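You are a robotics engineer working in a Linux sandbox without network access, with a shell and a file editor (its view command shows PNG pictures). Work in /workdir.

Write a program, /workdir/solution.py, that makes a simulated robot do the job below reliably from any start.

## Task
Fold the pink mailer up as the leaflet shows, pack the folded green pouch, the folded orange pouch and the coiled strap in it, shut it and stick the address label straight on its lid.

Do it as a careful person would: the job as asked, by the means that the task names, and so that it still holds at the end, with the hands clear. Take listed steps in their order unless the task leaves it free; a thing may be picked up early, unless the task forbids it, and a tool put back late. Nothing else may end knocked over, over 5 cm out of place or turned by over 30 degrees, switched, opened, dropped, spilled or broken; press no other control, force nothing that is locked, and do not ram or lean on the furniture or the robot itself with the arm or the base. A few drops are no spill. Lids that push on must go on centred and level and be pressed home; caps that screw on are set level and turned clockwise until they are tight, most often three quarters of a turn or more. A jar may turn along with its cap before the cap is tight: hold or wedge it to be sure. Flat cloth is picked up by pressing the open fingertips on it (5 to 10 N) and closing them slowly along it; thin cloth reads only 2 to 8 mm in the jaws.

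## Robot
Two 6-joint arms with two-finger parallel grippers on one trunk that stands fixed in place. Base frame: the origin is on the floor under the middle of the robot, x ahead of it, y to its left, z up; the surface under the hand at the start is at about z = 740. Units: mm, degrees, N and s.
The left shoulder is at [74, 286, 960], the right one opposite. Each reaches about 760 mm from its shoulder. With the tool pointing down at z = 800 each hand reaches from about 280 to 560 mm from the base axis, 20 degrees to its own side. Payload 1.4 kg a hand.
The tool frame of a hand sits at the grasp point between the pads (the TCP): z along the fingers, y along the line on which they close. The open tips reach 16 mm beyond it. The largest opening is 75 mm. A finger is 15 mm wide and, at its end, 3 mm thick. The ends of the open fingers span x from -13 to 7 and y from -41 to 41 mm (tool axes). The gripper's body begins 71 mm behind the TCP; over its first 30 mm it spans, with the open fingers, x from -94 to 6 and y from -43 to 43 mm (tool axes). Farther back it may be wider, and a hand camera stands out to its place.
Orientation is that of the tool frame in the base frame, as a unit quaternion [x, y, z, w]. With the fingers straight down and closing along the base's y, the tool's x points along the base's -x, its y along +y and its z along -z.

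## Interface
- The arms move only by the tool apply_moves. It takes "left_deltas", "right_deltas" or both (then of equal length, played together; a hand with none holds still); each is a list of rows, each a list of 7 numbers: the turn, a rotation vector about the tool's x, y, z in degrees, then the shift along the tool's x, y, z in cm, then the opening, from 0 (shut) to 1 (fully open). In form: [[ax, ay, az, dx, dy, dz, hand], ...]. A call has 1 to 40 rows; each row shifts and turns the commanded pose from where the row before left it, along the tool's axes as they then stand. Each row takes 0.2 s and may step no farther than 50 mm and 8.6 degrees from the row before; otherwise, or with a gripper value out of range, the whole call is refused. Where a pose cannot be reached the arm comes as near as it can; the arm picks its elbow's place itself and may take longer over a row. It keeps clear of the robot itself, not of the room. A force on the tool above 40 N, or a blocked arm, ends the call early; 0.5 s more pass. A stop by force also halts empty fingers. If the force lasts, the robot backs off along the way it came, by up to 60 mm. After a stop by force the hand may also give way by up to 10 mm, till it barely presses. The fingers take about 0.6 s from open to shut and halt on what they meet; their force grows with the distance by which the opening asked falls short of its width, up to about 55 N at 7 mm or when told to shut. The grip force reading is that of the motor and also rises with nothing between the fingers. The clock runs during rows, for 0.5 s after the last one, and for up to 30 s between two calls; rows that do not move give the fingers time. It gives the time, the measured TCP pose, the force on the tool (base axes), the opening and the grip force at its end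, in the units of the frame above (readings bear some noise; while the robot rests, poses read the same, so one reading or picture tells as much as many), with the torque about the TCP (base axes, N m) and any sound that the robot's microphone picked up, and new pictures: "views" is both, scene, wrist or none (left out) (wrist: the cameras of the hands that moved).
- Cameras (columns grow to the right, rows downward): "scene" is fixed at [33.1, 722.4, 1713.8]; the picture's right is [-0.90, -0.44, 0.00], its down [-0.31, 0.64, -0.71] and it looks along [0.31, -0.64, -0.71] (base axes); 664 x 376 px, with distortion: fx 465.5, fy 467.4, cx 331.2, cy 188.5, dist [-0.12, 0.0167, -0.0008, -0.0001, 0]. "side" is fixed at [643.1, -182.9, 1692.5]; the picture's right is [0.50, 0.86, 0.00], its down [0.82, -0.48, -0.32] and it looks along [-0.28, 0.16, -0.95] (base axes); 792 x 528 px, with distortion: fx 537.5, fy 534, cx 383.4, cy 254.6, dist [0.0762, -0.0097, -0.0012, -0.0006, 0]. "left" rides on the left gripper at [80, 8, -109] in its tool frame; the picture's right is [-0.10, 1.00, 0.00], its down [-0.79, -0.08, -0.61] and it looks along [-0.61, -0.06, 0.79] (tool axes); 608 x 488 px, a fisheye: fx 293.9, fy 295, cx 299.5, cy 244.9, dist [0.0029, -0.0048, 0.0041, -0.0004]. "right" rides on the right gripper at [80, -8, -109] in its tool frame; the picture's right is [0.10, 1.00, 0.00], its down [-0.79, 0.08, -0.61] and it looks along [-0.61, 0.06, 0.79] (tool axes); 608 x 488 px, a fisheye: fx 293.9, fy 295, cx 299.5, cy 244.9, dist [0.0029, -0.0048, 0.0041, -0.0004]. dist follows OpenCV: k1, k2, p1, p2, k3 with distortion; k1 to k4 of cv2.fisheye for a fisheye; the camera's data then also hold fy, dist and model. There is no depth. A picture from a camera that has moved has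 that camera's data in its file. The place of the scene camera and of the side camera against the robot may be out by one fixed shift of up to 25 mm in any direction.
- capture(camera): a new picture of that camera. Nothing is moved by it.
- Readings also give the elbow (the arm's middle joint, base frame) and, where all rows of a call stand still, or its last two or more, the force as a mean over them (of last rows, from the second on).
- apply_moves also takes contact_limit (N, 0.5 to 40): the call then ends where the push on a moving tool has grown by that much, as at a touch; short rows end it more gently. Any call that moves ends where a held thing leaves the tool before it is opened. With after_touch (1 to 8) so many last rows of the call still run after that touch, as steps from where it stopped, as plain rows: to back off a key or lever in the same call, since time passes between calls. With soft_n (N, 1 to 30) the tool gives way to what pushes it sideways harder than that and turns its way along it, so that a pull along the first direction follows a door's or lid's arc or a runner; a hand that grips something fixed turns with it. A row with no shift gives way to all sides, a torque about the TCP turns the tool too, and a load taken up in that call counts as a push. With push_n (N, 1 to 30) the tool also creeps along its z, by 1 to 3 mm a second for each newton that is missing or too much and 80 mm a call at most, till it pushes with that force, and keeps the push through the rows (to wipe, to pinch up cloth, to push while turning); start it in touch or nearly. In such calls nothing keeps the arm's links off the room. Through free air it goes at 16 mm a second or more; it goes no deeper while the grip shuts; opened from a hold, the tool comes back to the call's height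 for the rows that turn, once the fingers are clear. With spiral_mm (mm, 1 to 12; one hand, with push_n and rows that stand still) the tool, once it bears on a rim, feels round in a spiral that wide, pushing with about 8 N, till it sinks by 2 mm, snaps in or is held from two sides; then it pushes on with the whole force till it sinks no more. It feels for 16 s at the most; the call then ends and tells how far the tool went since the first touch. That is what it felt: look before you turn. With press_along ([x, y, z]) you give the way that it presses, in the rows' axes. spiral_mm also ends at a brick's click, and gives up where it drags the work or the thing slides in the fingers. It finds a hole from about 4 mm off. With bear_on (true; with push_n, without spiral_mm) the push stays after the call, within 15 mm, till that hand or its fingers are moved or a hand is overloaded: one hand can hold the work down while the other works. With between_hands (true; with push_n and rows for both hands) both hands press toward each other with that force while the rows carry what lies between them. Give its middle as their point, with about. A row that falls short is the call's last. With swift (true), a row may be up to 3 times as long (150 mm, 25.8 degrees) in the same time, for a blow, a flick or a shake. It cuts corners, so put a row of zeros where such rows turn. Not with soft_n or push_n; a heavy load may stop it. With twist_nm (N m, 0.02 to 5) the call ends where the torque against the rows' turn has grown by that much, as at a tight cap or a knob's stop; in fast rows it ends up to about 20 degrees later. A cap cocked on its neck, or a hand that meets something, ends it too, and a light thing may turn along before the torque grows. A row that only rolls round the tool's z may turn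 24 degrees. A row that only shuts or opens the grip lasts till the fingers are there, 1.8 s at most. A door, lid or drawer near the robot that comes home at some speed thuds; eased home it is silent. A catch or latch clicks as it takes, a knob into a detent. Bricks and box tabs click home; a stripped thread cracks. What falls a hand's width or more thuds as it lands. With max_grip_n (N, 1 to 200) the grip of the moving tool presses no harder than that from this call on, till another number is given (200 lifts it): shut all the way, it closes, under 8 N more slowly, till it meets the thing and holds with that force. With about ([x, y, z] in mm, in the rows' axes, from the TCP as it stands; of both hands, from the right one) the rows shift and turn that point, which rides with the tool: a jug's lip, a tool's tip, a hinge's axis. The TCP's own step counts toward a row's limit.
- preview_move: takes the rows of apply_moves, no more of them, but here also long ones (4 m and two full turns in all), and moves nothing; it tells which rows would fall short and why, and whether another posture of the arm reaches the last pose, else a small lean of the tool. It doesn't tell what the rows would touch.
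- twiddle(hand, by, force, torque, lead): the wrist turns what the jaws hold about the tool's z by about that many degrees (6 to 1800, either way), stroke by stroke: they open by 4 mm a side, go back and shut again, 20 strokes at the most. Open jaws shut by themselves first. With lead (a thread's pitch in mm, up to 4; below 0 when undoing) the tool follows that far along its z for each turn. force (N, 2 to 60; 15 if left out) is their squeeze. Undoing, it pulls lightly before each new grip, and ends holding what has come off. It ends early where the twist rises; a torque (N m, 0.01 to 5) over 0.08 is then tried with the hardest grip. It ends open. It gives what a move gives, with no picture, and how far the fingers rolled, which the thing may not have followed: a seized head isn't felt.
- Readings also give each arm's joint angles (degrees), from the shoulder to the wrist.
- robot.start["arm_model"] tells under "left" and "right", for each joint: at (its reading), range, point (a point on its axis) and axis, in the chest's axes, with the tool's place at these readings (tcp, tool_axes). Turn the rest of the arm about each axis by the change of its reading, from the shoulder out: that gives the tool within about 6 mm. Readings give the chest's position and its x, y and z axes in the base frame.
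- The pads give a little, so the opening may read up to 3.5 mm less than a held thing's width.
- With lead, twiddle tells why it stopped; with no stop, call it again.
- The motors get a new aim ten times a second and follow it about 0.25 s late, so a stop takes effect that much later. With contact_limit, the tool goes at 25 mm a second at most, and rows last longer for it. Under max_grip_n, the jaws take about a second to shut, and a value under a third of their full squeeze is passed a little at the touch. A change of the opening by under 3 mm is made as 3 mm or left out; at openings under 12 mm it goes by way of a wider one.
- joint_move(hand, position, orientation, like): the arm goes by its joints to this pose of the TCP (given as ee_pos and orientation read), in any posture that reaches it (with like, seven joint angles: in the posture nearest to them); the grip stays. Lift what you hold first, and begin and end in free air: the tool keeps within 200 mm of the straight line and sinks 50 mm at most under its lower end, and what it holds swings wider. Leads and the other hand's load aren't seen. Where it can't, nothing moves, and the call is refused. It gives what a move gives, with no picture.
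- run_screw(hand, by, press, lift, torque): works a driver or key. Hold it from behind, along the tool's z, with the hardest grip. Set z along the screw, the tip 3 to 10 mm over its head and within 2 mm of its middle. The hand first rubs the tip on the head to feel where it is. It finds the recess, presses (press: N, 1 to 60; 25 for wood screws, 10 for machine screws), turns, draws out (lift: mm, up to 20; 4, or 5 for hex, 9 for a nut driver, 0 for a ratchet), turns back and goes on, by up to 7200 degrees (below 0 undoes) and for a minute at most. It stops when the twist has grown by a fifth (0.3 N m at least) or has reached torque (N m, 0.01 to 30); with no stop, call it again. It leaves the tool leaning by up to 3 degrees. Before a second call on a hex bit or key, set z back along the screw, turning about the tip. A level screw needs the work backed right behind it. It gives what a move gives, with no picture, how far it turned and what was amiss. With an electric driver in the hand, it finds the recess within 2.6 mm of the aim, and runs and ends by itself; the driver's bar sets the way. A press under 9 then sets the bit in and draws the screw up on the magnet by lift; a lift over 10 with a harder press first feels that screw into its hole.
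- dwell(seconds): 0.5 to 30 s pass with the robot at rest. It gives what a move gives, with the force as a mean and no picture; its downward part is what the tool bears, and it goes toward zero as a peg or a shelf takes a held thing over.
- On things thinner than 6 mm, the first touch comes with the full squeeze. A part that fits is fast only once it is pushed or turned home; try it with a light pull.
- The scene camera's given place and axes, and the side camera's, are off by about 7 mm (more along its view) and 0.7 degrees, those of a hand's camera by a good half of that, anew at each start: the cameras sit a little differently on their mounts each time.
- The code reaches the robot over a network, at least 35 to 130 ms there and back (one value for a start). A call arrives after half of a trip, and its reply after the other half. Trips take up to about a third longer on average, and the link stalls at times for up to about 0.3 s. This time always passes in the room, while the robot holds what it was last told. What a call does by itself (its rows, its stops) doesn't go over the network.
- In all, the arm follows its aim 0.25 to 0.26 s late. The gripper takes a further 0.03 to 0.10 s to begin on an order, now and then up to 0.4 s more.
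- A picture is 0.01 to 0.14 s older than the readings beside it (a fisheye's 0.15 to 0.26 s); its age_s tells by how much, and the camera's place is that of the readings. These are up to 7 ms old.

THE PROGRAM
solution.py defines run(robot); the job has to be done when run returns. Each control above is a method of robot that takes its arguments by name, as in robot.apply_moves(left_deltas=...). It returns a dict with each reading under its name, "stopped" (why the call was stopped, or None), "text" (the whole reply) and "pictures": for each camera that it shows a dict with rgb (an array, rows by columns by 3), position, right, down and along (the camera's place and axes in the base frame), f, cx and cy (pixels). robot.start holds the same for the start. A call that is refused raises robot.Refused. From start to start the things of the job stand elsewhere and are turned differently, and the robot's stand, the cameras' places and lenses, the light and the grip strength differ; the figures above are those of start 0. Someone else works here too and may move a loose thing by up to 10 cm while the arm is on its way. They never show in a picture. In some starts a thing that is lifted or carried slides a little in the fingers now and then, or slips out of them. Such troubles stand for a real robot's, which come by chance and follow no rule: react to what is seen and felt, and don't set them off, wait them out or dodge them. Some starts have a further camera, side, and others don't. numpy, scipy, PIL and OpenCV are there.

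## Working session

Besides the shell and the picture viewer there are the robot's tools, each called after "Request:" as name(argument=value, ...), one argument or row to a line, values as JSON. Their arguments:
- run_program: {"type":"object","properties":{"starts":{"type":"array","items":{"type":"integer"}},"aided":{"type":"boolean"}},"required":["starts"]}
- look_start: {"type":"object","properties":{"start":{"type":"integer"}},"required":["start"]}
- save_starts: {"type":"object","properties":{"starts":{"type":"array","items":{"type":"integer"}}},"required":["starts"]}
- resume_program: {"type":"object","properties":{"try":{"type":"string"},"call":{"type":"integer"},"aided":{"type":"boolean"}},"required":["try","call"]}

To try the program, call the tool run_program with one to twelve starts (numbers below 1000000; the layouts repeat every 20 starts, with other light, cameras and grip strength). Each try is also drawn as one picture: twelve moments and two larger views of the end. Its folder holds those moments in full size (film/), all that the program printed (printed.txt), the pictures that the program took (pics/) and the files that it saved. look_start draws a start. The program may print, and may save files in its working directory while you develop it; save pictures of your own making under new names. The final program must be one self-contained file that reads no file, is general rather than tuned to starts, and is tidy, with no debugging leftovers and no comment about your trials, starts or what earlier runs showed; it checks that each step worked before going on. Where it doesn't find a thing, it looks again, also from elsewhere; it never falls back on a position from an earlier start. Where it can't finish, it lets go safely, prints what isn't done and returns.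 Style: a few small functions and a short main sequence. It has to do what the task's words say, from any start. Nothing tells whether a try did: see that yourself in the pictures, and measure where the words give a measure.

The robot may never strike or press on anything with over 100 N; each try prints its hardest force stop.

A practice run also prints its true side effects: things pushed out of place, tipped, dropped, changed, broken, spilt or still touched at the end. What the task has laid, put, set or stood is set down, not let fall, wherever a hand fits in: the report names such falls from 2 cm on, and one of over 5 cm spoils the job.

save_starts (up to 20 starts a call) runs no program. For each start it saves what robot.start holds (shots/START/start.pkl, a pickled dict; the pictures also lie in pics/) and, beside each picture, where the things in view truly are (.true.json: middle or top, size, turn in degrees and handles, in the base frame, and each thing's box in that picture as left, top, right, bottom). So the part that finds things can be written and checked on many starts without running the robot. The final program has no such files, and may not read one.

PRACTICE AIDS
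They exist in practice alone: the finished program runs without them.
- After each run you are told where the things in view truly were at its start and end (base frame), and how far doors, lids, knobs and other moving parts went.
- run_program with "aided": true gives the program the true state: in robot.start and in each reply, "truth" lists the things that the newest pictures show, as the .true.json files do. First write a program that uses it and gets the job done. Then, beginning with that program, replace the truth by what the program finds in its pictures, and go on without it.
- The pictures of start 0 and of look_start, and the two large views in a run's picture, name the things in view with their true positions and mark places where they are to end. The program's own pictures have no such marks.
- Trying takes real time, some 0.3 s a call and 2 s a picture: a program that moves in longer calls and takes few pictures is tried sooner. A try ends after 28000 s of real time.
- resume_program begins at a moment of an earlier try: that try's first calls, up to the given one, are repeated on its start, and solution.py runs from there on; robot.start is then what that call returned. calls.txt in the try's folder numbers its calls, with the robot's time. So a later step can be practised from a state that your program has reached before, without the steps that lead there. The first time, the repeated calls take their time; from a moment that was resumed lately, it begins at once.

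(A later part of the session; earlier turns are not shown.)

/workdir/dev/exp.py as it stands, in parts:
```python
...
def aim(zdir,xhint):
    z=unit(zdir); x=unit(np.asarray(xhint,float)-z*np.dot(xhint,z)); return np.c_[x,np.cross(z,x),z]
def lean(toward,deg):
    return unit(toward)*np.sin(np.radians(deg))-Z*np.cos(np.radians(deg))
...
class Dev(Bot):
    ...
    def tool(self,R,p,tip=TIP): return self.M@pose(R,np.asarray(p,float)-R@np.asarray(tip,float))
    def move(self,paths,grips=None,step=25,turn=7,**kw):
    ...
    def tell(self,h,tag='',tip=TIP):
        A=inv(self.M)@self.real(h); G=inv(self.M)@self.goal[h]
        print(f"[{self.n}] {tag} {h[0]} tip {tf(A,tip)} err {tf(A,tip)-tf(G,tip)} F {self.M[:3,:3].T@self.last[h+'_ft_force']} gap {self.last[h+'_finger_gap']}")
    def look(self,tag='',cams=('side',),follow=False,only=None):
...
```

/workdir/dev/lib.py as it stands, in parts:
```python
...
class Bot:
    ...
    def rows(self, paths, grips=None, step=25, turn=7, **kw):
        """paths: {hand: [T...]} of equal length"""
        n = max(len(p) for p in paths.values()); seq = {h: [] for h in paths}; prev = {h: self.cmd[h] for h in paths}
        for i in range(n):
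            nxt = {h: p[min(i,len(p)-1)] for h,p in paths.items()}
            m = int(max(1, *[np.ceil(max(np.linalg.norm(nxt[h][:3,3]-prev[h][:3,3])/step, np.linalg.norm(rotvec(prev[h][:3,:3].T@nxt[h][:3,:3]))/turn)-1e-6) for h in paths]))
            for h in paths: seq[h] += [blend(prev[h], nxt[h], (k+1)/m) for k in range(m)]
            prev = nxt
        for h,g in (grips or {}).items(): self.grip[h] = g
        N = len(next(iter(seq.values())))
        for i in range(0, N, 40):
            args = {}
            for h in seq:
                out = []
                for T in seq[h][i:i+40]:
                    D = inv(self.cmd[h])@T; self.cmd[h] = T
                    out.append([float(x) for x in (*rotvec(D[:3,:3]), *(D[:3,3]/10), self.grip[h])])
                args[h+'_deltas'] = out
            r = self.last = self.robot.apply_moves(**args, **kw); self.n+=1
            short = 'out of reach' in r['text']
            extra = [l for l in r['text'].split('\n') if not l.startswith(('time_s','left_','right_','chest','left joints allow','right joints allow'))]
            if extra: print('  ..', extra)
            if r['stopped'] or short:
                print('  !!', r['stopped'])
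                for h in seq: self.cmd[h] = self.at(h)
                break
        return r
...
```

```bash
cd /workdir; cut -c1-170 $(ls -d runs/* | tail -1)/log.txt
```

```text
[25]  r tip [122.7 -80.2  34. ] err [ 2.5 -0.2 -4.1] F [ 0.4 -1.5 -0.4] gap 75.1
[26] 45 t=20.6 moved [0. 0.] 0 z 742.0 tilt 0 | Rfear=9
[28] free t=21.6 moved [0. 0.] 0 z 742.0 tilt 0 | Rfear=9
[30] later t=27.3 moved [0. 0.] 0 z 742.0 tilt 0 | Rfear=9
[32]  r tip [127.  -79.5  35.4] err [12.4  0.5 -2.4] F [2.8 0.7 1.2] gap 75.1
[33] at60 t=33.0 moved [0. 0.] 0 z 742.0 tilt 0 | Rfear=44
[35] back t=34.5 moved [0. 0.] 0 z 742.0 tilt 0 | Rfear=19
[37] later t=38.1 moved [0. 0.] 0 z 742.0 tilt 0 | Rfear=19
[39] later t=58.8 moved [0. 0.] 0 z 742.0 tilt 0 | Rfear=19
[41]  r tip [102.6 -79.6  44. ] err [8.8 0.4 0.6] F [ 1.8 -0.   0.3] gap 75.1
[42] at90 t=66.1 moved [0. 0.] 0 z 742.0 tilt 0 | Rfear=75
[44] back t=68.2 moved [0. 0.] 0 z 742.0 tilt 0 | Rfear=37
[46] later t=71.8 moved [0. 0.] 0 z 742.0 tilt 0 | Rfear=37
[48] later t=92.5 moved [0. 0.] 0 z 742.0 tilt 0 | Rfear=37
  .. ['right hand out of reach, approached as far as the arm can: row 35 (row 35: the arm would meet the other arm; short by 3.0 mm and 0.0 degrees)']
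[50]  r tip [100.8 -79.4  43.5] err [28.2  0.6  5.7] F [ 2.4 -1.5  0. ] gap 75.1
[51] at120 t=101.0 moved [0. 0.] 0 z 742.0 tilt 0 | Rfear=77
[53] back t=103.7 moved [0. 0.] 0 z 742.0 tilt 0 | Rfear=41
[55] later t=107.3 moved [0. 0.] 0 z 742.0 tilt 0 | Rfear=41
[57] later t=128.0 moved [0. 0.] 0 z 742.0 tilt 0 | Rfear=41
[60]  r tip [ 88.3 -78.3  34. ] err [31.6  1.7 11.6] F [ 1.  -0.4  0.5] gap 74.7
[61] at150 t=139.5 moved [0. 0.] 0 z 742.0 tilt 0 | Rfear=41
[63] back t=142.8 moved [0. 0.] 0 z 742.0 tilt 0 | Rfear=41
[65] later t=146.5 moved [0. 0.] 0 z 742.0 tilt 0 | Rfear=41
[67] later t=167.2 moved [0. 0.] 0 z 742.0 tilt 0 | Rfear=41
```

```bash
cd /workdir; python3 - <<'E'
s=open('dev/lib.py').read()
s=s.replace("short = [k for k in r if 'short' in k]\n","short = 'out of reach' in r['text']\n")
s=s.replace("print('  !!', r['stopped'], [(k, r[k]) for k in short])","print('  !!', r['stopped'])")
open('dev/lib.py','w').write(s)
s=open('dev/exp.py').read()
s=s.replace("[k for k in r if 'short' in k]","'out of reach' in r['text']")
open('dev/exp.py','w').write(s)
E
cat > solution.py <<'E'
import sys; sys.path.insert(0,'/workdir/dev')
from exp import *
def run(robot):
    b=Dev(robot,('010_start1',48))
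    RR=aim(lean([-1,0,0],25),[0,-1,0]); tip=[0,0,16]
    def P(a,r,off=4): 
        a=np.radians(a); return b.tool(RR,[92.4+r*np.cos(a)+off*np.sin(a),-80,1.4+r*np.sin(a)-off*np.cos(a)],tip)
    b.move({'right':[b.tool(RR,[170,-80,60],tip)]},{'right':0}); b.move({'right':[b.tool(RR,[160,-80,20],tip)]})
    for top in (110,130,150,170,195,195):
        b.move({'right':[P(a,36) for a in np.arange(50,top+1,5)]},step=4); b.tell('right','',tip); b.look(f'at{top}',('right',))
        b.move({'right':[P(a,40) for a in np.arange(top,49,-10)]}); b.look(f'back',('right',))
E
```

```text
(no output)
```

Request:
resume_program(
  try="010_start1",
  call=48,
  aided=true,
)

```text
start 1: the program ran to its end; ended at 147 s after 26 calls; force stops 0; side effects: post box front is still touched; picture: runs/011_start1/film.png
truly, at the start (base frame, mm): pink mailer middle [390.0, 30.0, 741.0], turned -79.0 degrees; folded green pouch middle [590.0, -368.0, 749.0], turned -75.0 degrees; pink mailer inside top [394.0, 31.0, 743.0], turned -79.0 degrees; folded orange pouch middle [447.0, -394.0, 749.0], turned 95.0 degrees; coiled strap middle [584.0, -140.0, 749.0], turned -96.0 degrees; address label middle [617.0, 230.0, 815.0], turned -74.0 degrees; pink mailer left inner wall middle [353.0, 220.0, 741.0], turned to 0.0 degrees (shut 90.0, open 0.0); pink mailer left wall top middle [359.0, 188.0, 741.0], turned to 0.0 degrees (shut 90.0, open 0.0); pink mailer left outer wall middle [366.0, 154.0, 741.0], turned to -0.0 degrees (shut 90.0, open 0.0); pink mailer left front ear middle [283.0, 129.0, 741.0], turned to -0.0 degrees (shut 90.0, open 0.0); pink mailer left back ear middle [452.0, 162.0, 741.0], turned to 0.0 degrees (shut 90.0, open 0.0);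 pink mailer left lid wing middle [539.0, 168.0, 741.0], turned to 0.0 degrees (shut 90.0, open 0.0)
truly, at the end (base frame, mm): pink mailer middle [390.0, 30.0, 742.0], turned -79.0 degrees; folded green pouch middle [590.0, -368.0, 749.0], turned -75.0 degrees; pink mailer inside top [394.0, 31.0, 743.0], turned -79.0 degrees; folded orange pouch middle [447.0, -394.0, 749.0], turned 95.0 degrees; coiled strap middle [584.0, -140.0, 749.0], turned -96.0 degrees; address label middle [617.0, 230.0, 815.0], turned -74.0 degrees; pink mailer right front ear middle [322.0, -73.0, 766.0], turned to 98.8 degrees (shut 90.0, open 0.0); pink mailer left front ear middle [284.0, 129.0, 742.0], turned to 0.0 degrees (shut 90.0, open 0.0); pink mailer front wall middle [305.0, 14.0, 741.0], turned to -0.0 degrees (shut 90.0, open 0.0); pink mailer right outer wall middle [414.0, -94.0, 742.0], turned to 0.0 degrees (shut 90.0, open 0.0); pink mailer right wall top middle [420.0, -128.0, 742.0], turned to 0.0 degrees (shut 90.0, open 0.0); pink mailer left outer wall middle [366.0, 154.0, 742.0], turned to 0.0 degrees (shut 90.0, open 0.0); pink mailer right inner wall middle [426.0, -160.0, 742.0], turned to 0.0 degrees (shut 90.0, open 0.0); pink mailer left wall top middle [360.0, 187.0, 742.0], turned to -0.0 degrees (shut 90.0, open 0.0); pink mailer left inner wall middle [353.0, 220.0, 742.0], turned to -0.0 degrees (shut 90.0, open 0.0); pink mailer right back ear middle [496.0, -69.0, 742.0], turned to -0.0 degrees (shut 90.0, open 0.0)
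truly, parts that move: pink mailer left inner wall turns from 90 (shut) to 0 (open) degrees: 0 at the start, 0 to 0 on the way, -0 at the end; pink mailer left wall top turns from 90 (shut) to 0 (open) degrees: 0 at the start, 0 to 0 on the way, -0 at the end; pink mailer left outer wall turns from 90 (shut) to 0 (open) degrees: -0 at the start, -0 to -0 on the way, 0 at the end; pink mailer left front ear turns from 90 (shut) to 0 (open) degrees: -0 at the start, -0 to -0 on the way, 0 at the end; pink mailer left back ear turns from 90 (shut) to 0 (open) degrees: 0 at the start, 0 to 0 on the way, 0 at the end; pink mailer left lid wing turns from 90 (shut) to 0 (open) degrees: 0 at the start, 0 to 0 on the way, 0 at the end; pink mailer right front ear turns from 90 (shut) to 0 (open) degrees: 29.1 at the start, 8.8 to 172 on the way, 98.8 at the end; pink mailer front wall turns from 90 (shut) to 0 (open) degrees: -0 at the start, -0 to -0 on the way, -0 at the end
```

```bash
cd /workdir; cut -c1-170 $(ls -d runs/* | tail -1)/log.txt; head -3 $(ls -d runs/* | tail -1)/calls.txt; tail -3 $(ls -d runs/* | tail -1)/calls.txt; sed -n 44,50p runs/010_start1/calls.txt
```

```text
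[51]  r tip [ 90.6 -80.9  34.6] err [ 6.8 -0.9 -2. ] F [ 1.4 -1.2  1.1] gap 0.0
[52] at110 t=100.0 moved [0. 0.] 0 z 742.0 tilt 0 | Rfear=94
[54] back t=102.1 moved [0. 0.] 0 z 742.0 tilt 0 | Rfear=56
[55]  r tip [ 77.8 -79.6  32.8] err [5.4 0.4 1.3] F [ 1.7 -0.8  1.4] gap 0.0
[56] at130 t=106.2 moved [0. 0.] 0 z 742.0 tilt 0 | Rfear=114
[58] back t=108.7 moved [0. 0.] 0 z 742.0 tilt 0 | Rfear=58
[59]  r tip [ 65.9 -79.   25.6] err [2.7 1.  2.7] F [ 0.2 -0.6  0.4] gap 0.0
[60] at150 t=113.5 moved [0. 0.] 0 z 742.0 tilt 0 | Rfear=136
[62] back t=116.4 moved [0. 0.] 0 z 742.0 tilt 0 | Rfear=70
[63]  r tip [ 59.2 -79.1  14.6] err [1.6 0.9 3.1] F [ 1.2 -0.1  1.1] gap 0.0
[64] at170 t=122.1 moved [0. 0.] 0 z 742.0 tilt 0 | Rfear=156
[66] back t=125.4 moved [0. 0.] 0 z 742.0 tilt 0 | Rfear=82
[67]  r tip [ 56.4 -78.2   5.6] err [-0.2  1.8  9.7] F [ 1.6 -2.2  5.5] gap 0.0
[68] at195 t=132.1 moved [0. 0.] 0 z 742.0 tilt 0 | Rfear=172
[70] back t=135.8 moved [0. 0.] 0 z 742.0 tilt 0 | Rfear=94
[71]  r tip [ 57.  -77.7   5.8] err [0.4 2.3 9.8] F [ 1.5 -1.   5.4] gap 0.0
[72] at195 t=142.7 moved [0. 0.] 0 z 742.0 tilt 0 | Rfear=172
[74] back t=146.4 moved [0. 0.] 0 z 742.0 tilt 0 | Rfear=99
1 3.7 s apply_moves
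2 5.5 s apply_moves
3 6.9 s apply_moves
72 142.8 s capture
73 146.4 s apply_moves
74 146.5 s capture
44 68.2 s capture
45 71.8 s dwell
46 71.9 s capture
47 92.5 s dwell
48 92.6 s capture
49 93.4 s apply_moves
50 101.0 s apply_moves
```

```bash
cd /workdir; ls; ls dev runs tmp; cat dev/lib.py
```

```text
dev
pics
runs
shots
solution.py
start0
tmp
dev:
__pycache__
cal.py
cal_1.pkl
cal_2.pkl
exp.py
flat.py
lib.py

runs:
002_start0
003_start0
004_start1
004_start2
005_start1
006_start1
007_start1
008_start1
009_start1
010_start1
011_start1

tmp:
cal.pkl
cam.py
leaf.png
m_scene.png
m_side.png
mont.py
o.png
ortho.png
show.py
t1.py
t2.py
t3.py
t4.py
t5.py
zoom.py
import numpy as np, cv2, pickle, os
from scipy.spatial.transform import Rotation as Rot
np.set_printoptions(precision=1, suppress=True, linewidth=200)
HANDS = ('left', 'right')
def unit(v):
    v = np.asarray(v, float); return v/np.linalg.norm(v)
def rot(axis, deg):
    x, y, z = unit(axis); a = np.radians(deg)
    K = np.array([[0,-z,y],[z,0,-x],[-y,x,0]])
    return np.eye(3)+np.sin(a)*K+(1-np.cos(a))*K@K
def pose(R=None, p=(0,0,0)):
    T = np.eye(4); T[:3,3] = p
    if R is not None: T[:3,:3] = R
    return T
def inv(T): return pose(T[:3,:3].T, -T[:3,:3].T@T[:3,3])
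def tf(T, P): return np.asarray(P, float)@T[:3,:3].T+T[:3,3]
def turn_about(point, axis, deg):
    R = rot(axis, deg); return pose(R, np.asarray(point)-R@point)
def rotvec(R): return np.degrees(Rot.from_matrix(R).as_rotvec())
def expm(x): return pose(Rot.from_rotvec(np.radians(x[3:6])).as_matrix(), x[:3])
def blend(A, B, s):
    return pose(A[:3,:3]@Rot.from_rotvec(np.radians(rotvec(A[:3,:3].T@B[:3,:3]))*s).as_matrix(), A[:3,3]*(1-s)+B[:3,3]*s)
DOWN = np.diag([-1.,1,-1])
X, Y, Z = np.eye(3)
J = [0,1,3,4,5,6]
class Arm:
    def __init__(self, start, hand):
        m = start['arm_model'][hand]
        C = pose(np.array(start['chest axes']).T, start['chest position'])
        self.at = np.array(m['at'])[J]; self.range = np.array(m['range'])[J]
        self.point = tf(C, np.array(m['point'])[J]); self.axis = np.array([unit(C[:3,:3]@m['axis'][j]) for j in J])
        self.tool = read_pose(start, hand); self.base = np.eye(4)
    def fk(self, q, jac=False):
        T = self.base; P=[]; A=[]
        for p, a, d in zip(self.point, self.axis, np.asarray(q)-self.at):
            P.append(tf(T,p)); A.append(T[:3,:3]@a)
            T = T@turn_about(p, a, d)
        T = T@self.tool
        if not jac: return T
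        P=np.array(P);A=np.array(A)
        return T, np.vstack([np.cross(A, T[:3,3]-P).T*np.pi/180, A.T]), P, A
    def ik(self, T, q=None):
        if q is None:
            d = T[:3,3]-120*T[:3,2]-self.point[0]
            q = np.array([np.degrees(np.arctan2(d[1],d[0]))*self.axis[0][2], 30, 90, 50, 90, 0.])
        q = np.array(q, float); W = np.array([1,1,1,3,3,3.])
        for _ in range(60):
            F, Jm, _, _ = self.fk(q, True)
            e = np.r_[T[:3,3]-F[:3,3], rotvec(T[:3,:3]@F[:3,:3].T)]*W
            if np.abs(e).max() < 0.05: break
            A = Jm*W[:,None]
            dq = np.linalg.solve(A.T@A+0.05*np.eye(6), A.T@e)
            q = q+dq*min(1, 20/np.abs(dq).max())
        margin = np.minimum(q-self.range[:,0], self.range[:,1]-q).min()
        return q, (margin if np.abs(e).max() < 1 else -99)
def read_pose(r, h): return pose(Rot.from_quat(r[h+'_orientation']).as_matrix(), r[h+'_ee_pos'])
def cam_pose(c):
    R = np.array([c['right'], c['down'], c['along']], float).T
    u,_,v = np.linalg.svd(R)
    return pose(u@v, c['position'])
def project(c, P):
    """camera-frame points -> pixels"""
    x, y, z = np.moveaxis(np.asarray(P, float), -1, 0); k = c['dist']
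    if c.get('model') == 'fisheye':
        r = np.hypot(x,y)+1e-9; t = np.arctan2(r,z); t2=t*t
        s = t*(1+t2*(k[0]+t2*(k[1]+t2*(k[2]+t2*k[3]))))/r
        u, v = x*s, y*s
    else:
        a, b = x/z, y/z; r2 = np.minimum(a*a+b*b, 2)
        s = 1+r2*(k[0]+r2*(k[1]+r2*k[4]))
        u = a*s+2*k[2]*a*b+k[3]*(r2+2*a*a); v = b*s+k[2]*(r2+2*b*b)+2*k[3]*a*b
    return np.stack([c['f']*u+c['cx'], c['fy']*v+c['cy']], -1)
def rays(c, px):
    K = np.array([[c['f'],0,c['cx']],[0,c['fy'],c['cy']],[0,0,1.]]); px=np.asarray(px,float); sh=px.shape[:-1]; px=px.reshape(-1,2)
    if c.get('model') == 'fisheye':
        m = (px-[c['cx'],c['cy']])/[c['f'],c['fy']]; s = np.linalg.norm(m,axis=1)+1e-9; t=s.copy(); k=c['dist']
        for _ in range(6):
            t2=t*t; t = s/(1+t2*(k[0]+t2*(k[1]+t2*(k[2]+t2*k[3]))))
        d = np.c_[m/s[:,None]*np.sin(t)[:,None], np.cos(t)]
    else:
        d = np.c_[cv2.undistortPoints(px[:,None], K, np.array(c['dist'],float))[:,0], np.ones(len(px))]
        d /= np.linalg.norm(d,axis=1)[:,None]
    return d.reshape(*sh,3)
class Bot:
    def __init__(self, robot):
        self.robot = robot; self.last = robot.start; self.log=[]
        s0 = robot.start if 'arm_model' in robot.start else pickle.load(open('/workdir/shots/0/start.pkl','rb'))
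        self.arm = {h: Arm(s0, h) for h in HANDS}
        self.cmd = {h: read_pose(robot.start, h) for h in HANDS}
        self.grip = {h: min(1,robot.start[h+'_finger_gap']/75) for h in HANDS}
        self.n=0
    def q(self, h): return np.array(self.last[h+'_joint angles'])[J]
    def at(self, h): return read_pose(self.last, h)
    def rows(self, paths, grips=None, step=25, turn=7, **kw):
        """paths: {hand: [T...]} of equal length"""
        n = max(len(p) for p in paths.values()); seq = {h: [] for h in paths}; prev = {h: self.cmd[h] for h in paths}
        for i in range(n):
            nxt = {h: p[min(i,len(p)-1)] for h,p in paths.items()}
            m = int(max(1, *[np.ceil(max(np.linalg.norm(nxt[h][:3,3]-prev[h][:3,3])/step, np.linalg.norm(rotvec(prev[h][:3,:3].T@nxt[h][:3,:3]))/turn)-1e-6) for h in paths]))
            for h in paths: seq[h] += [blend(prev[h], nxt[h], (k+1)/m) for k in range(m)]
            prev = nxt
        for h,g in (grips or {}).items(): self.grip[h] = g
        N = len(next(iter(seq.values())))
        for i in range(0, N, 40):
            args = {}
            for h in seq:
                out = []
                for T in seq[h][i:i+40]:
                    D = inv(self.cmd[h])@T; self.cmd[h] = T
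                    out.append([float(x) for x in (*rotvec(D[:3,:3]), *(D[:3,3]/10), self.grip[h])])
                args[h+'_deltas'] = out
            r = self.last = self.robot.apply_moves(**args, **kw); self.n+=1
            short = 'out of reach' in r['text']
            extra = [l for l in r['text'].split('\n') if not l.startswith(('time_s','left_','right_','chest','left joints allow','right joints allow'))]
            if extra: print('  ..', extra)
            if r['stopped'] or short:
                print('  !!', r['stopped'])
                for h in seq: self.cmd[h] = self.at(h)
                break
        return r
    def go(self, h, T, grip=None, **kw):
        return self.rows({h: T if isinstance(T, list) else [T]}, None if grip is None else {h: grip}, **kw)
    def say(self, h, tag=''):
        A=self.at(h); C=self.cmd[h]
        print(f"[{self.n}] {tag} {h} at {A[:3,3]} err {A[:3,3]-C[:3,3]} {rotvec(A[:3,:3]@C[:3,:3].T)} F {np.array(self.last[h+'_ft_force'])} gap {self.last[h+'_finger_gap']} t {self.last['time_s']}")
    def snap(self, cam, tag=''):
        r = self.robot.capture(camera=cam); self.n+=1
        rec = dict(r['pictures'][cam]); rec.update(cam=cam, tag=tag, n=self.n, read={k:v for k,v in self.last.items() if k not in ('pictures','text','truth','arm_model')}, truth=r.get('truth'))
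        pickle.dump(rec, open(f'snap_{self.n:04d}_{cam}.pkl','wb'))
        return rec
def truth(r): return {t['name'].replace('pink mailer ',''): t for t in r['truth']}
def mailer_frame(r):
    m = truth(r)['pink mailer']; return pose(rot(Z, m['yaw']), [*m['centre'][:2], 740])
```

```bash
cd /workdir; cat dev/flat.py dev/cal.py dev/exp.py; cat solution.py; cat tmp/show.py tmp/zoom.py
```

```text
from lib import *
from scipy import ndimage
TH=2.7
half=[(0,-106.5),(7,-109.5),(10,-116.6),(93.5,-116.6),(93.5,-115),(120,-113),(144,-99.5),(144,-63.5),(140,-59.5),(96,-59.5),(96,-57.6),(156.3,-57.6),(156.3,-53),(222,-50.3),(222,50.3),(156.3,53),(156.3,57.6),(96,57.6),(96,59.5),(140,59.5),(144,63.5),(144,99.5),(120,113),(93.5,115),(93.5,117.3),(85,117.3),(85,121),(97.5,123.5),(109,131),(120,142.5),(135.7,165),(135.7,202),(85,220),(85,226.7),(80,226.7),(80,260),(78,269),(74,275.5),(68,279.5),(60,281),(0,281)]
def sample(poly,step=5):
    poly=np.array(poly,float); P=[];N=[]
    for a,b in zip(poly,np.roll(poly,-1,0)):
        L=np.linalg.norm(b-a)
        if L<4: continue
        n=max(1,int(L/step))
        for s in (np.arange(n)+.5)/n: P.append(a+(b-a)*s); N.append([(b-a)[1]/L,-(b-a)[0]/L])
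    return np.array(P),np.array(N)
def model(half):
    out=half+[(-u,v) for u,v in half[::-1]]
    P,N=sample(out)
    keep=~((np.abs(np.abs(P[:,1])-59)<2)&(np.abs(P[:,0])<144))&~((np.abs(P[:,1]-118)<5)&(np.abs(P[:,0])<100))
    P,N=P[keep],N[keep]
    return np.c_[P,np.full(len(P),TH)],np.c_[N,np.zeros(len(N))]
def magenta(rgb):
    f=cv2.GaussianBlur(rgb.astype(np.float32),(0,0),0.8)
    return (f[...,0]+f[...,2]-2*f[...,1]), f.sum(2)/3
def grab(img,px): return cv2.remap(img,px[...,0].astype(np.float32),px[...,1].astype(np.float32),cv2.INTER_LINEAR,borderValue=np.nan if img.ndim==2 else 0)
def fit(c,C,P,N,radii=(36,28,20,14,8,5,4,4),mask=None):
    """C: camera pose in the mailer frame"""
    m,I=magenta(c['rgb']); q=np.clip(m/(I+15),0.03,0.25)
    for rad in radii:
        Pc=tf(inv(C),P); px=project(c,Pc); t=project(c,tf(inv(C),P+np.cross(Z,N)*.5))-px
        n=np.c_[t[:,1],-t[:,0]]; n/=np.linalg.norm(n,axis=1)[:,None]
        n*=np.sign(((project(c,tf(inv(C),P+N*.5))-px)*n).sum(1))[:,None]
        s=np.arange(-rad-3,rad+3.01,.5); pts=px[:,None]+s[None,:,None]*n[:,None]
        prof=grab(q,pts); g=prof[:,:-6]-prof[:,6:]; g=ndimage.gaussian_filter1d(np.nan_to_num(g),1,axis=1); ss=s[3:-3]
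        k=np.argmax(g*(1-.5*(ss/(rad+2))**2),1); st=g[np.arange(len(k)),k]
        d=ss[k]
        # subpixel: half level of the linear magenta
        pl=grab(m,px[:,None]+(d[:,None]+np.arange(-3,3.01,.5))[...,None]*n[:,None])
        hi=pl[:,:2].mean(1);lo=pl[:,-2:].mean(1)
        d=d+(np.clip((pl-lo[:,None])/(hi-lo+1e-6)[:,None],0,1).sum(1)-6.5)*.5
        o=px+(d+4)[:,None]*n
        col=grab(c['rgb'].astype(np.float32),o[:,None])[:,0]
        ok=(st>0.09)&np.isfinite(d)&(Pc[:,2]>0)
        if mask is not None: ok&=grab(mask.astype(np.float32),(px+np.nan_to_num(d)[:,None]*n)[:,None])[:,0]<.01
        d=np.nan_to_num(d)
        Jm=np.stack([((project(c,tf(inv(C@expm(e*.01)),P))-px)*n).sum(1)/.01 for e in np.eye(6)],1)
        x=np.zeros(6)
        for _ in range(8):
            r=d-Jm@x; w=ok/(1+(r/(max(rad/6,.6)))**2)**2
            H=(Jm*w[:,None]).T@Jm+np.diag([.01]*3+[.1]*3)
            x=np.linalg.solve(H,(Jm*w[:,None]).T@d)
        C=C@expm(x)
    scale=((project(c,tf(inv(C),P+N*.5))-project(c,tf(inv(C),P)))*n).sum(1)*2
    return C,dict(r=r,ok=ok,w=w,H=H,px=px,scale=scale)
from flat import *
import copy
from scipy.optimize import least_squares
def edge_fit(c, img, C, P, T, radii, free=6, floor=0.05):
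    """P points, T tangents (bright side on the left in the picture is decided by sign), C camera pose"""
def finger_edges(gap=75):
    E=[]
    for s in (-1,1):
        g=gap/2
        for a,b,inside in (((7,g+2.8,15),(7,g+6.6,-7),(7,g,0)),((7,g+.6,16),(7,g+2.2,16),(7,g+1,0)),((6,g,16),(-5,g,16),(7,g+3,0))):
            for t in np.linspace(0,1,8): E.append([np.array(a)*(1-t)+np.array(b)*t,np.subtract(b,a),inside]); E[-1]=np.array(E[-1])*[1,s,1]
    return np.array(E)
def find_fingers(cs):
    """camera pose in the true tool frame"""
    c=cs[0]; h=c['cam']
    K=np.mean([inv(read_pose(k['read'],h))@cam_pose(k) for k in cs],0); K=pose(Rot.from_matrix(K[:3,:3]).as_matrix(),K[:3,3])
    m=np.mean([magenta(k['rgb'])[0] for k in cs],0); E=finger_edges()
    def geom(d):
        Ki=inv(pose(None,d)@K); px=project(c,tf(Ki,E[:,0])); t=project(c,tf(Ki,E[:,0]+.01*E[:,1]))-px
        n=np.c_[t[:,1],-t[:,0]]; n/=np.linalg.norm(n,axis=1)[:,None]
        n*=-np.sign(((project(c,tf(Ki,E[:,2]))-px)*n).sum(1))[:,None]
        return px,n
    def score(d,w):
        px,n=geom(d); v=grab(m,np.stack([px+w*n,px-w*n],1)); return np.mean(v[:,0]-v[:,1])
    g=np.arange(-12,12.1,2); best=max(([x,y,z] for x in g for y in g for z in g[::2]),key=lambda d:score(np.array(d),1.5))
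    d=np.array(best,float)
    for _ in range(6):
        px,n=geom(d); pl=grab(m,px[:,None]+np.arange(-2.5,2.51,.5)[None,:,None]*n[:,None])
        lo=pl[:,:2].mean(1);hi=pl[:,-2:].mean(1); r=-(np.clip((pl-lo[:,None])/(hi-lo+1e-6)[:,None],0,1).sum(1)-5.5)*.5
        Jm=np.stack([((geom(d+e*.01)[0]-px)*n).sum(1)/.01 for e in np.eye(3)],1)
        d=d+np.linalg.lstsq(Jm,r,rcond=None)[0]
    return K,d,np.std(r)
def hand_mask(c,K,gap=75):
    im=np.zeros(c['rgb'].shape[:2],np.uint8); g=gap/2
    hulls=[[(x,s*y,z) for x,y,z in ((7,g,16),(7,g+3,16),(-7,g,16),(7,g+7,-9),(7,g+28,-50),(7,g+28,-75),(-94,g,-50),(-94,g+28,-50),(7,g,-75),(-94,g,-75))] for s in(-1,1)]
    hulls.append([(x,y,z) for x in(7,-94) for y in(-50,50) for z in(-62,-140)])
    for H in hulls:
        H=np.array(H,float); pts=(H[:,None,None]+np.linspace(0,1,5)[:,None]*(H[None,:,None]-H[:,None,None])).reshape(-1,3)
        cv2.fillConvexPoly(im,cv2.convexHull(project(c,tf(inv(K),pts)).astype(np.int32)),1)
    y,x=np.indices(im.shape); im[np.hypot(x-c['cx'],y-c['cy'])>315]=1
    return cv2.dilate(im,np.ones((9,9)))
def grav(arm,q):
    T,Jm,P,A=arm.fk(q,True)
    coms=np.array([(P[1]+P[2])/2,(P[2]+P[3])/2,(P[3]+P[4])/2,P[5],tf(T,[-40,0,-100])]); m=np.array([1.3,1.0,.4,.35,.7])
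    return np.array([0]+[A[j]@np.cross(((coms[j-1:]-P[j])*m[j-1:,None]).sum(0)/1000,[0,0,-9.81]) for j in range(1,6)])
SIG=np.array([2]*6+[3]*3+[.5]*3+[3]*3+[1]*3+[.1,.1,.5,.5,.5]); MEAN=np.r_[np.zeros(18),.05,0,.6,.5,0]
class Truer:
    def __init__(self,arm): self.arm=arm; self.x=MEAN.copy(); self.K=None; self.views=[]
    def parts(self,x): return pose(None,[350,0,740])@expm(x[12:18])@pose(None,[-350,0,-740]), expm(x[6:12])
    def true(self,q,x=None,g=None):
        x=self.x if x is None else x; g=grav(self.arm,q) if g is None else g; B,E=self.parts(x)
        return B@self.arm.fk(q+x[:6]+np.r_[0,x[18:]]*g)@E
    def command(self,T,q=None):
        B,E=self.parts(self.x); qt,m=self.arm.ik(inv(B)@T@inv(E),q)
        q=qt-self.x[:6]-np.r_[0,self.x[18:]]*grav(self.arm,qt-self.x[:6])
        m=min(np.minimum(q-self.arm.range[:,0],self.arm.range[:,1]-q).min(),99 if m>-99 else m)
        return self.arm.fk(q),q,m
    def solve(self):
        G=[grav(self.arm,q) for q,T in self.views]
        def err(x):
            return np.array([np.r_[E[:3,3],rotvec(E[:3,:3])] for E in (inv(T)@self.true(q,x,g) for (q,T),g in zip(self.views,G))])
        self.x=least_squares(lambda x:np.r_[(err(x)/[1,1,1,.25,.25,.25]).ravel(),(x-MEAN)/SIG],self.x,max_nfev=6).x
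        return err(self.x)
BL=model(half)
def calibrate(arm,cs,M):
    t=Truer(arm); K,d,s=find_fingers(cs); t.K=pose(None,d)@K; mask=hand_mask(cs[0],t.K)
    for c in cs:
        h=c['cam']; T0=read_pose(c['read'],h); q=arm.ik(T0,np.array(c['read'][h+'_joint angles'])[J])[0]
        C,i=fit(c,inv(M)@cam_pose(c),*BL,mask=mask)
        if (i['ok']&(np.abs(i['r'])<1.5)).sum()>80: t.views.append((q,M@C@inv(t.K)))
    e=t.solve(); t.info=f'fingers {d} {s:.2f} views {len(t.views)} rms {np.sqrt((e**2).mean(0))} x {t.x}'
    return t
from cal import *
import sys, glob, re
TIP=np.array([0.,0,16])
def aim(zdir,xhint):
    z=unit(zdir); x=unit(np.asarray(xhint,float)-z*np.dot(xhint,z)); return np.c_[x,np.cross(z,x),z]
def lean(toward,deg):
    return unit(toward)*np.sin(np.radians(deg))-Z*np.cos(np.radians(deg))
SHORT={'left ':'L','right ':'R','front ':'f','back ':'b','outer wall':'out','inner wall':'inn','wall top':'top','lid wing':'wing','tuck flap':'tuck'}
class Dev(Bot):
    def __init__(self,robot,resume=None):
        self.sn=int(re.search(r'start(\d+)',os.getcwd()).group(1)); sys.stdout=open('log.txt','w',buffering=1)
        super().__init__(robot)
        s0=pickle.load(open(f'/workdir/shots/{self.sn}/start.pkl','rb')); self.arm={h:Arm(s0,h) for h in HANDS}
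        self.states={}
        if resume:
            self.states={k:v for k,v in pickle.load(open(f'/workdir/runs/{resume[0]}/states.pkl','rb')).items() if k<=resume[1]}
            self.cmd,self.grip,self.goal,self.M,self.last=copy.deepcopy(self.states[resume[1]]); self.n=resume[1]
        else: self.M=mailer_frame(robot.start)
        f=f'/workdir/dev/cal_{self.sn}.pkl'
        if not os.path.exists(f): pickle.dump(self.calib(),open(f,'wb'))
        self.tr=pickle.load(open(f,'rb'))
        if not resume: self.goal={h:self.real(h) for h in HANDS}
    def calib(self):
        rng=np.random.default_rng(1); out={}
        park={'left':pose(DOWN,[300,380,960]),'right':pose(DOWN,[300,-380,960])}; self.rows({h:[park[h]] for h in HANDS})
        for h,sg in (('left',-1),('right',1)):
            cs=[]
            while len(cs)<10:
                p=tf(self.M,[sg*rng.uniform(-30,120),rng.uniform(-30,130),rng.uniform(60,160)]); az=np.degrees(np.arctan2(p[1]+sg*300,p[0]-60))
                T=pose(rot(Z,az)@rot(Y,rng.uniform(-40,8))@rot(X,rng.uniform(-30,30))@rot(Z,rng.uniform(-80,80))@DOWN,p)
                if p[0]<290 or min(self.arm[h].ik(blend(self.cmd[h],T,s))[1] for s in (.25,.5,.75,1))<6: continue
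                self.go(h,T); self.go(h,T); cs.append(self.snap(h))
            self.go(h,park[h]); out[h]=calibrate(self.arm[h],cs,self.M); print(out[h].info)
        return out
    def save(self):
        if hasattr(self,'goal'):
            self.states[self.n]=copy.deepcopy((self.cmd,self.grip,self.goal,self.M,{k:v for k,v in self.last.items() if k not in('pictures','text')})); pickle.dump(self.states,open('states.pkl','wb'))
    def real(self,h): return self.tr[h].true(self.arm[h].ik(self.at(h),self.q(h))[0])
    def tool(self,R,p,tip=TIP): return self.M@pose(R,np.asarray(p,float)-R@np.asarray(tip,float))
    def move(self,paths,grips=None,step=25,turn=7,**kw):
        paths={h:(p if isinstance(p,list) else [p]) for h,p in paths.items()}; n=max(len(p) for p in paths.values())
        out={h:[] for h in paths}; q={h:self.q(h) for h in paths}; worst={h:99 for h in paths}
        for i in range(n):
            nxt={h:p[min(i,len(p)-1)] for h,p in paths.items()}
            m=int(max(1,*[np.ceil(max(np.linalg.norm(nxt[h][:3,3]-self.goal[h][:3,3])/step,np.linalg.norm(rotvec(self.goal[h][:3,:3].T@nxt[h][:3,:3]))/turn)-1e-6) for h in paths]))
            for h in paths:
                for k in range(m):
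                    C,q[h],mg=self.tr[h].command(blend(self.goal[h],nxt[h],(k+1)/m),q[h]); out[h].append(C)
                    if mg<worst[h]: worst[h]=mg; wq=q[h]
                self.goal[h]=nxt[h]
        for h in paths:
            if worst[h]<2: print('  ?? margin',h,worst[h],wq)
            if worst[h]<-5: raise SystemExit
        r=self.rows(out,grips,step=48,turn=8.4,**kw)
        if r['stopped'] or 'out of reach' in r['text']:
            for h in paths: self.goal[h]=self.real(h)
        self.save(); return r
    def tell(self,h,tag='',tip=TIP):
        A=inv(self.M)@self.real(h); G=inv(self.M)@self.goal[h]
        print(f"[{self.n}] {tag} {h[0]} tip {tf(A,tip)} err {tf(A,tip)-tf(G,tip)} F {self.M[:3,:3].T@self.last[h+'_ft_force']} gap {self.last[h+'_finger_gap']}")
    def look(self,tag='',cams=('side',),follow=False,only=None):
        T={}
        for c in cams: rec=self.snap(c,tag); T.update(truth(rec))
        m=T.get('pink mailer')
        def nm(k):
            for a,b_ in SHORT.items(): k=k.replace(a,b_)
            return k
        Mn=mailer_frame(rec) if m else self.M; D=inv(self.M)@Mn
        print(f"[{self.n}] {tag} t={self.last['time_s']} moved {D[:2,3]} {rotvec(D[:3,:3])[2]:.0f} z {m and m['centre'][2]} tilt {m and m['tilt']} |",' '.join(f"{nm(k)}={t['now']:.0f}" for k,t in sorted(T.items()) if 'now' in t and (abs(t['now'])>.5 if only is None else nm(k) in only)))
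        if follow: self.M=Mn
        self.save(); return T
    def wait(self,s): self.last=self.robot.dwell(seconds=s); self.n+=1; self.save()
import sys; sys.path.insert(0,'/workdir/dev')
from exp import *
def run(robot):
    b=Dev(robot,('010_start1',48))
    RR=aim(lean([-1,0,0],25),[0,-1,0]); tip=[0,0,16]
    def P(a,r,off=4): 
        a=np.radians(a); return b.tool(RR,[92.4+r*np.cos(a)+off*np.sin(a),-80,1.4+r*np.sin(a)-off*np.cos(a)],tip)
    b.move({'right':[b.tool(RR,[170,-80,60],tip)]},{'right':0}); b.move({'right':[b.tool(RR,[160,-80,20],tip)]})
    for top in (110,130,150,170,195,195):
        b.move({'right':[P(a,36) for a in np.arange(50,top+1,5)]},step=4); b.tell('right','',tip); b.look(f'at{top}',('right',))
        b.move({'right':[P(a,40) for a in np.arange(top,49,-10)]}); b.look(f'back',('right',))
import sys,glob,pickle; sys.path.insert(0,'/workdir/dev'); sys.path.insert(0,'/workdir/tmp')
from lib import *
from mont import mont
# show.py run cam [numbers|a-b] -> tmp/o.png ; fixed cameras are cropped round the mailer
run=sorted(glob.glob('/workdir/runs/*'+sys.argv[1]+'*'))[-1] if sys.argv[1]!='last' else sorted(glob.glob('/workdir/runs/*'))[-1]
cams=sys.argv[2].split(','); sel=sys.argv[3] if len(sys.argv)>3 else '0-9999'; cols=int(sys.argv[4]) if len(sys.argv)>4 else 4; W=int(sys.argv[5]) if len(sys.argv)>5 else 400
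R=float(sys.argv[6]) if len(sys.argv)>6 else 240
want=set()
for p in sel.split(','):
    a=p.split('-'); want|=set(range(int(a[0]),int(a[-1])+1))
ims=[]
for f in sorted(glob.glob(run+'/snap_*.pkl')):
    c=pickle.load(open(f,'rb'))
    if c['n'] not in want or (c['cam'] not in cams and cams!=['all']): continue
    im=c['rgb'][...,::-1].copy()
    if c['cam'] in('side','scene'):
        ctr=np.array(c['centre'] if 'centre' in c else truth(c)['pink mailer']['centre'])+[20,0,30]; Pc=tf(inv(cam_pose(c)),ctr); p=project(c,Pc); r=R*c['f']/Pc[2]
        A=np.float32([[W/2/r,0,W/2-p[0]*W/2/r],[0,W/2/r,W*.4-p[1]*W/2/r]]); im=cv2.warpAffine(im,A,(W,int(W*.8)),flags=cv2.INTER_CUBIC)
    else: im=cv2.resize(im,(W,int(W*.8)),interpolation=cv2.INTER_AREA if W<600 else cv2.INTER_CUBIC)
    cv2.putText(im,f"{c['n']} {c['tag']}",(4,16),0,.5,(0,255,255),1,cv2.LINE_AA); ims.append(im)
cv2.imwrite('/workdir/tmp/o.png',mont(ims,min(cols,len(ims)))); print(run,len(ims))
import sys,glob,pickle; sys.path.insert(0,'/workdir/dev'); sys.path.insert(0,'/workdir/tmp')
from lib import *
from mont import mont
run=sorted(glob.glob('/workdir/runs/*'))[-1] if sys.argv[1]=='last' else sorted(glob.glob('/workdir/runs/*'+sys.argv[1]+'*'))[-1]
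x0,y0,x1,y1=map(int,sys.argv[4].split(',')); want=set()
for p in sys.argv[3].split(','):
    a=p.split('-'); want|=set(range(int(a[0]),int(a[-1])+1))
ims=[];W=int(sys.argv[6])
for f in sorted(glob.glob(run+f'/snap_*{sys.argv[2]}.pkl')):
    c=pickle.load(open(f,'rb'))
    if c['n'] not in want: continue
    im=cv2.resize(c['rgb'][y0:y1,x0:x1,::-1],(W,W*(y1-y0)//(x1-x0)),interpolation=cv2.INTER_CUBIC); cv2.putText(im,f"{c['n']} {c['tag']}",(4,16),0,.5,(0,255,255),1,cv2.LINE_AA); ims.append(im)
cv2.imwrite('/workdir/tmp/o.png',mont(ims,int(sys.argv[5])))
```

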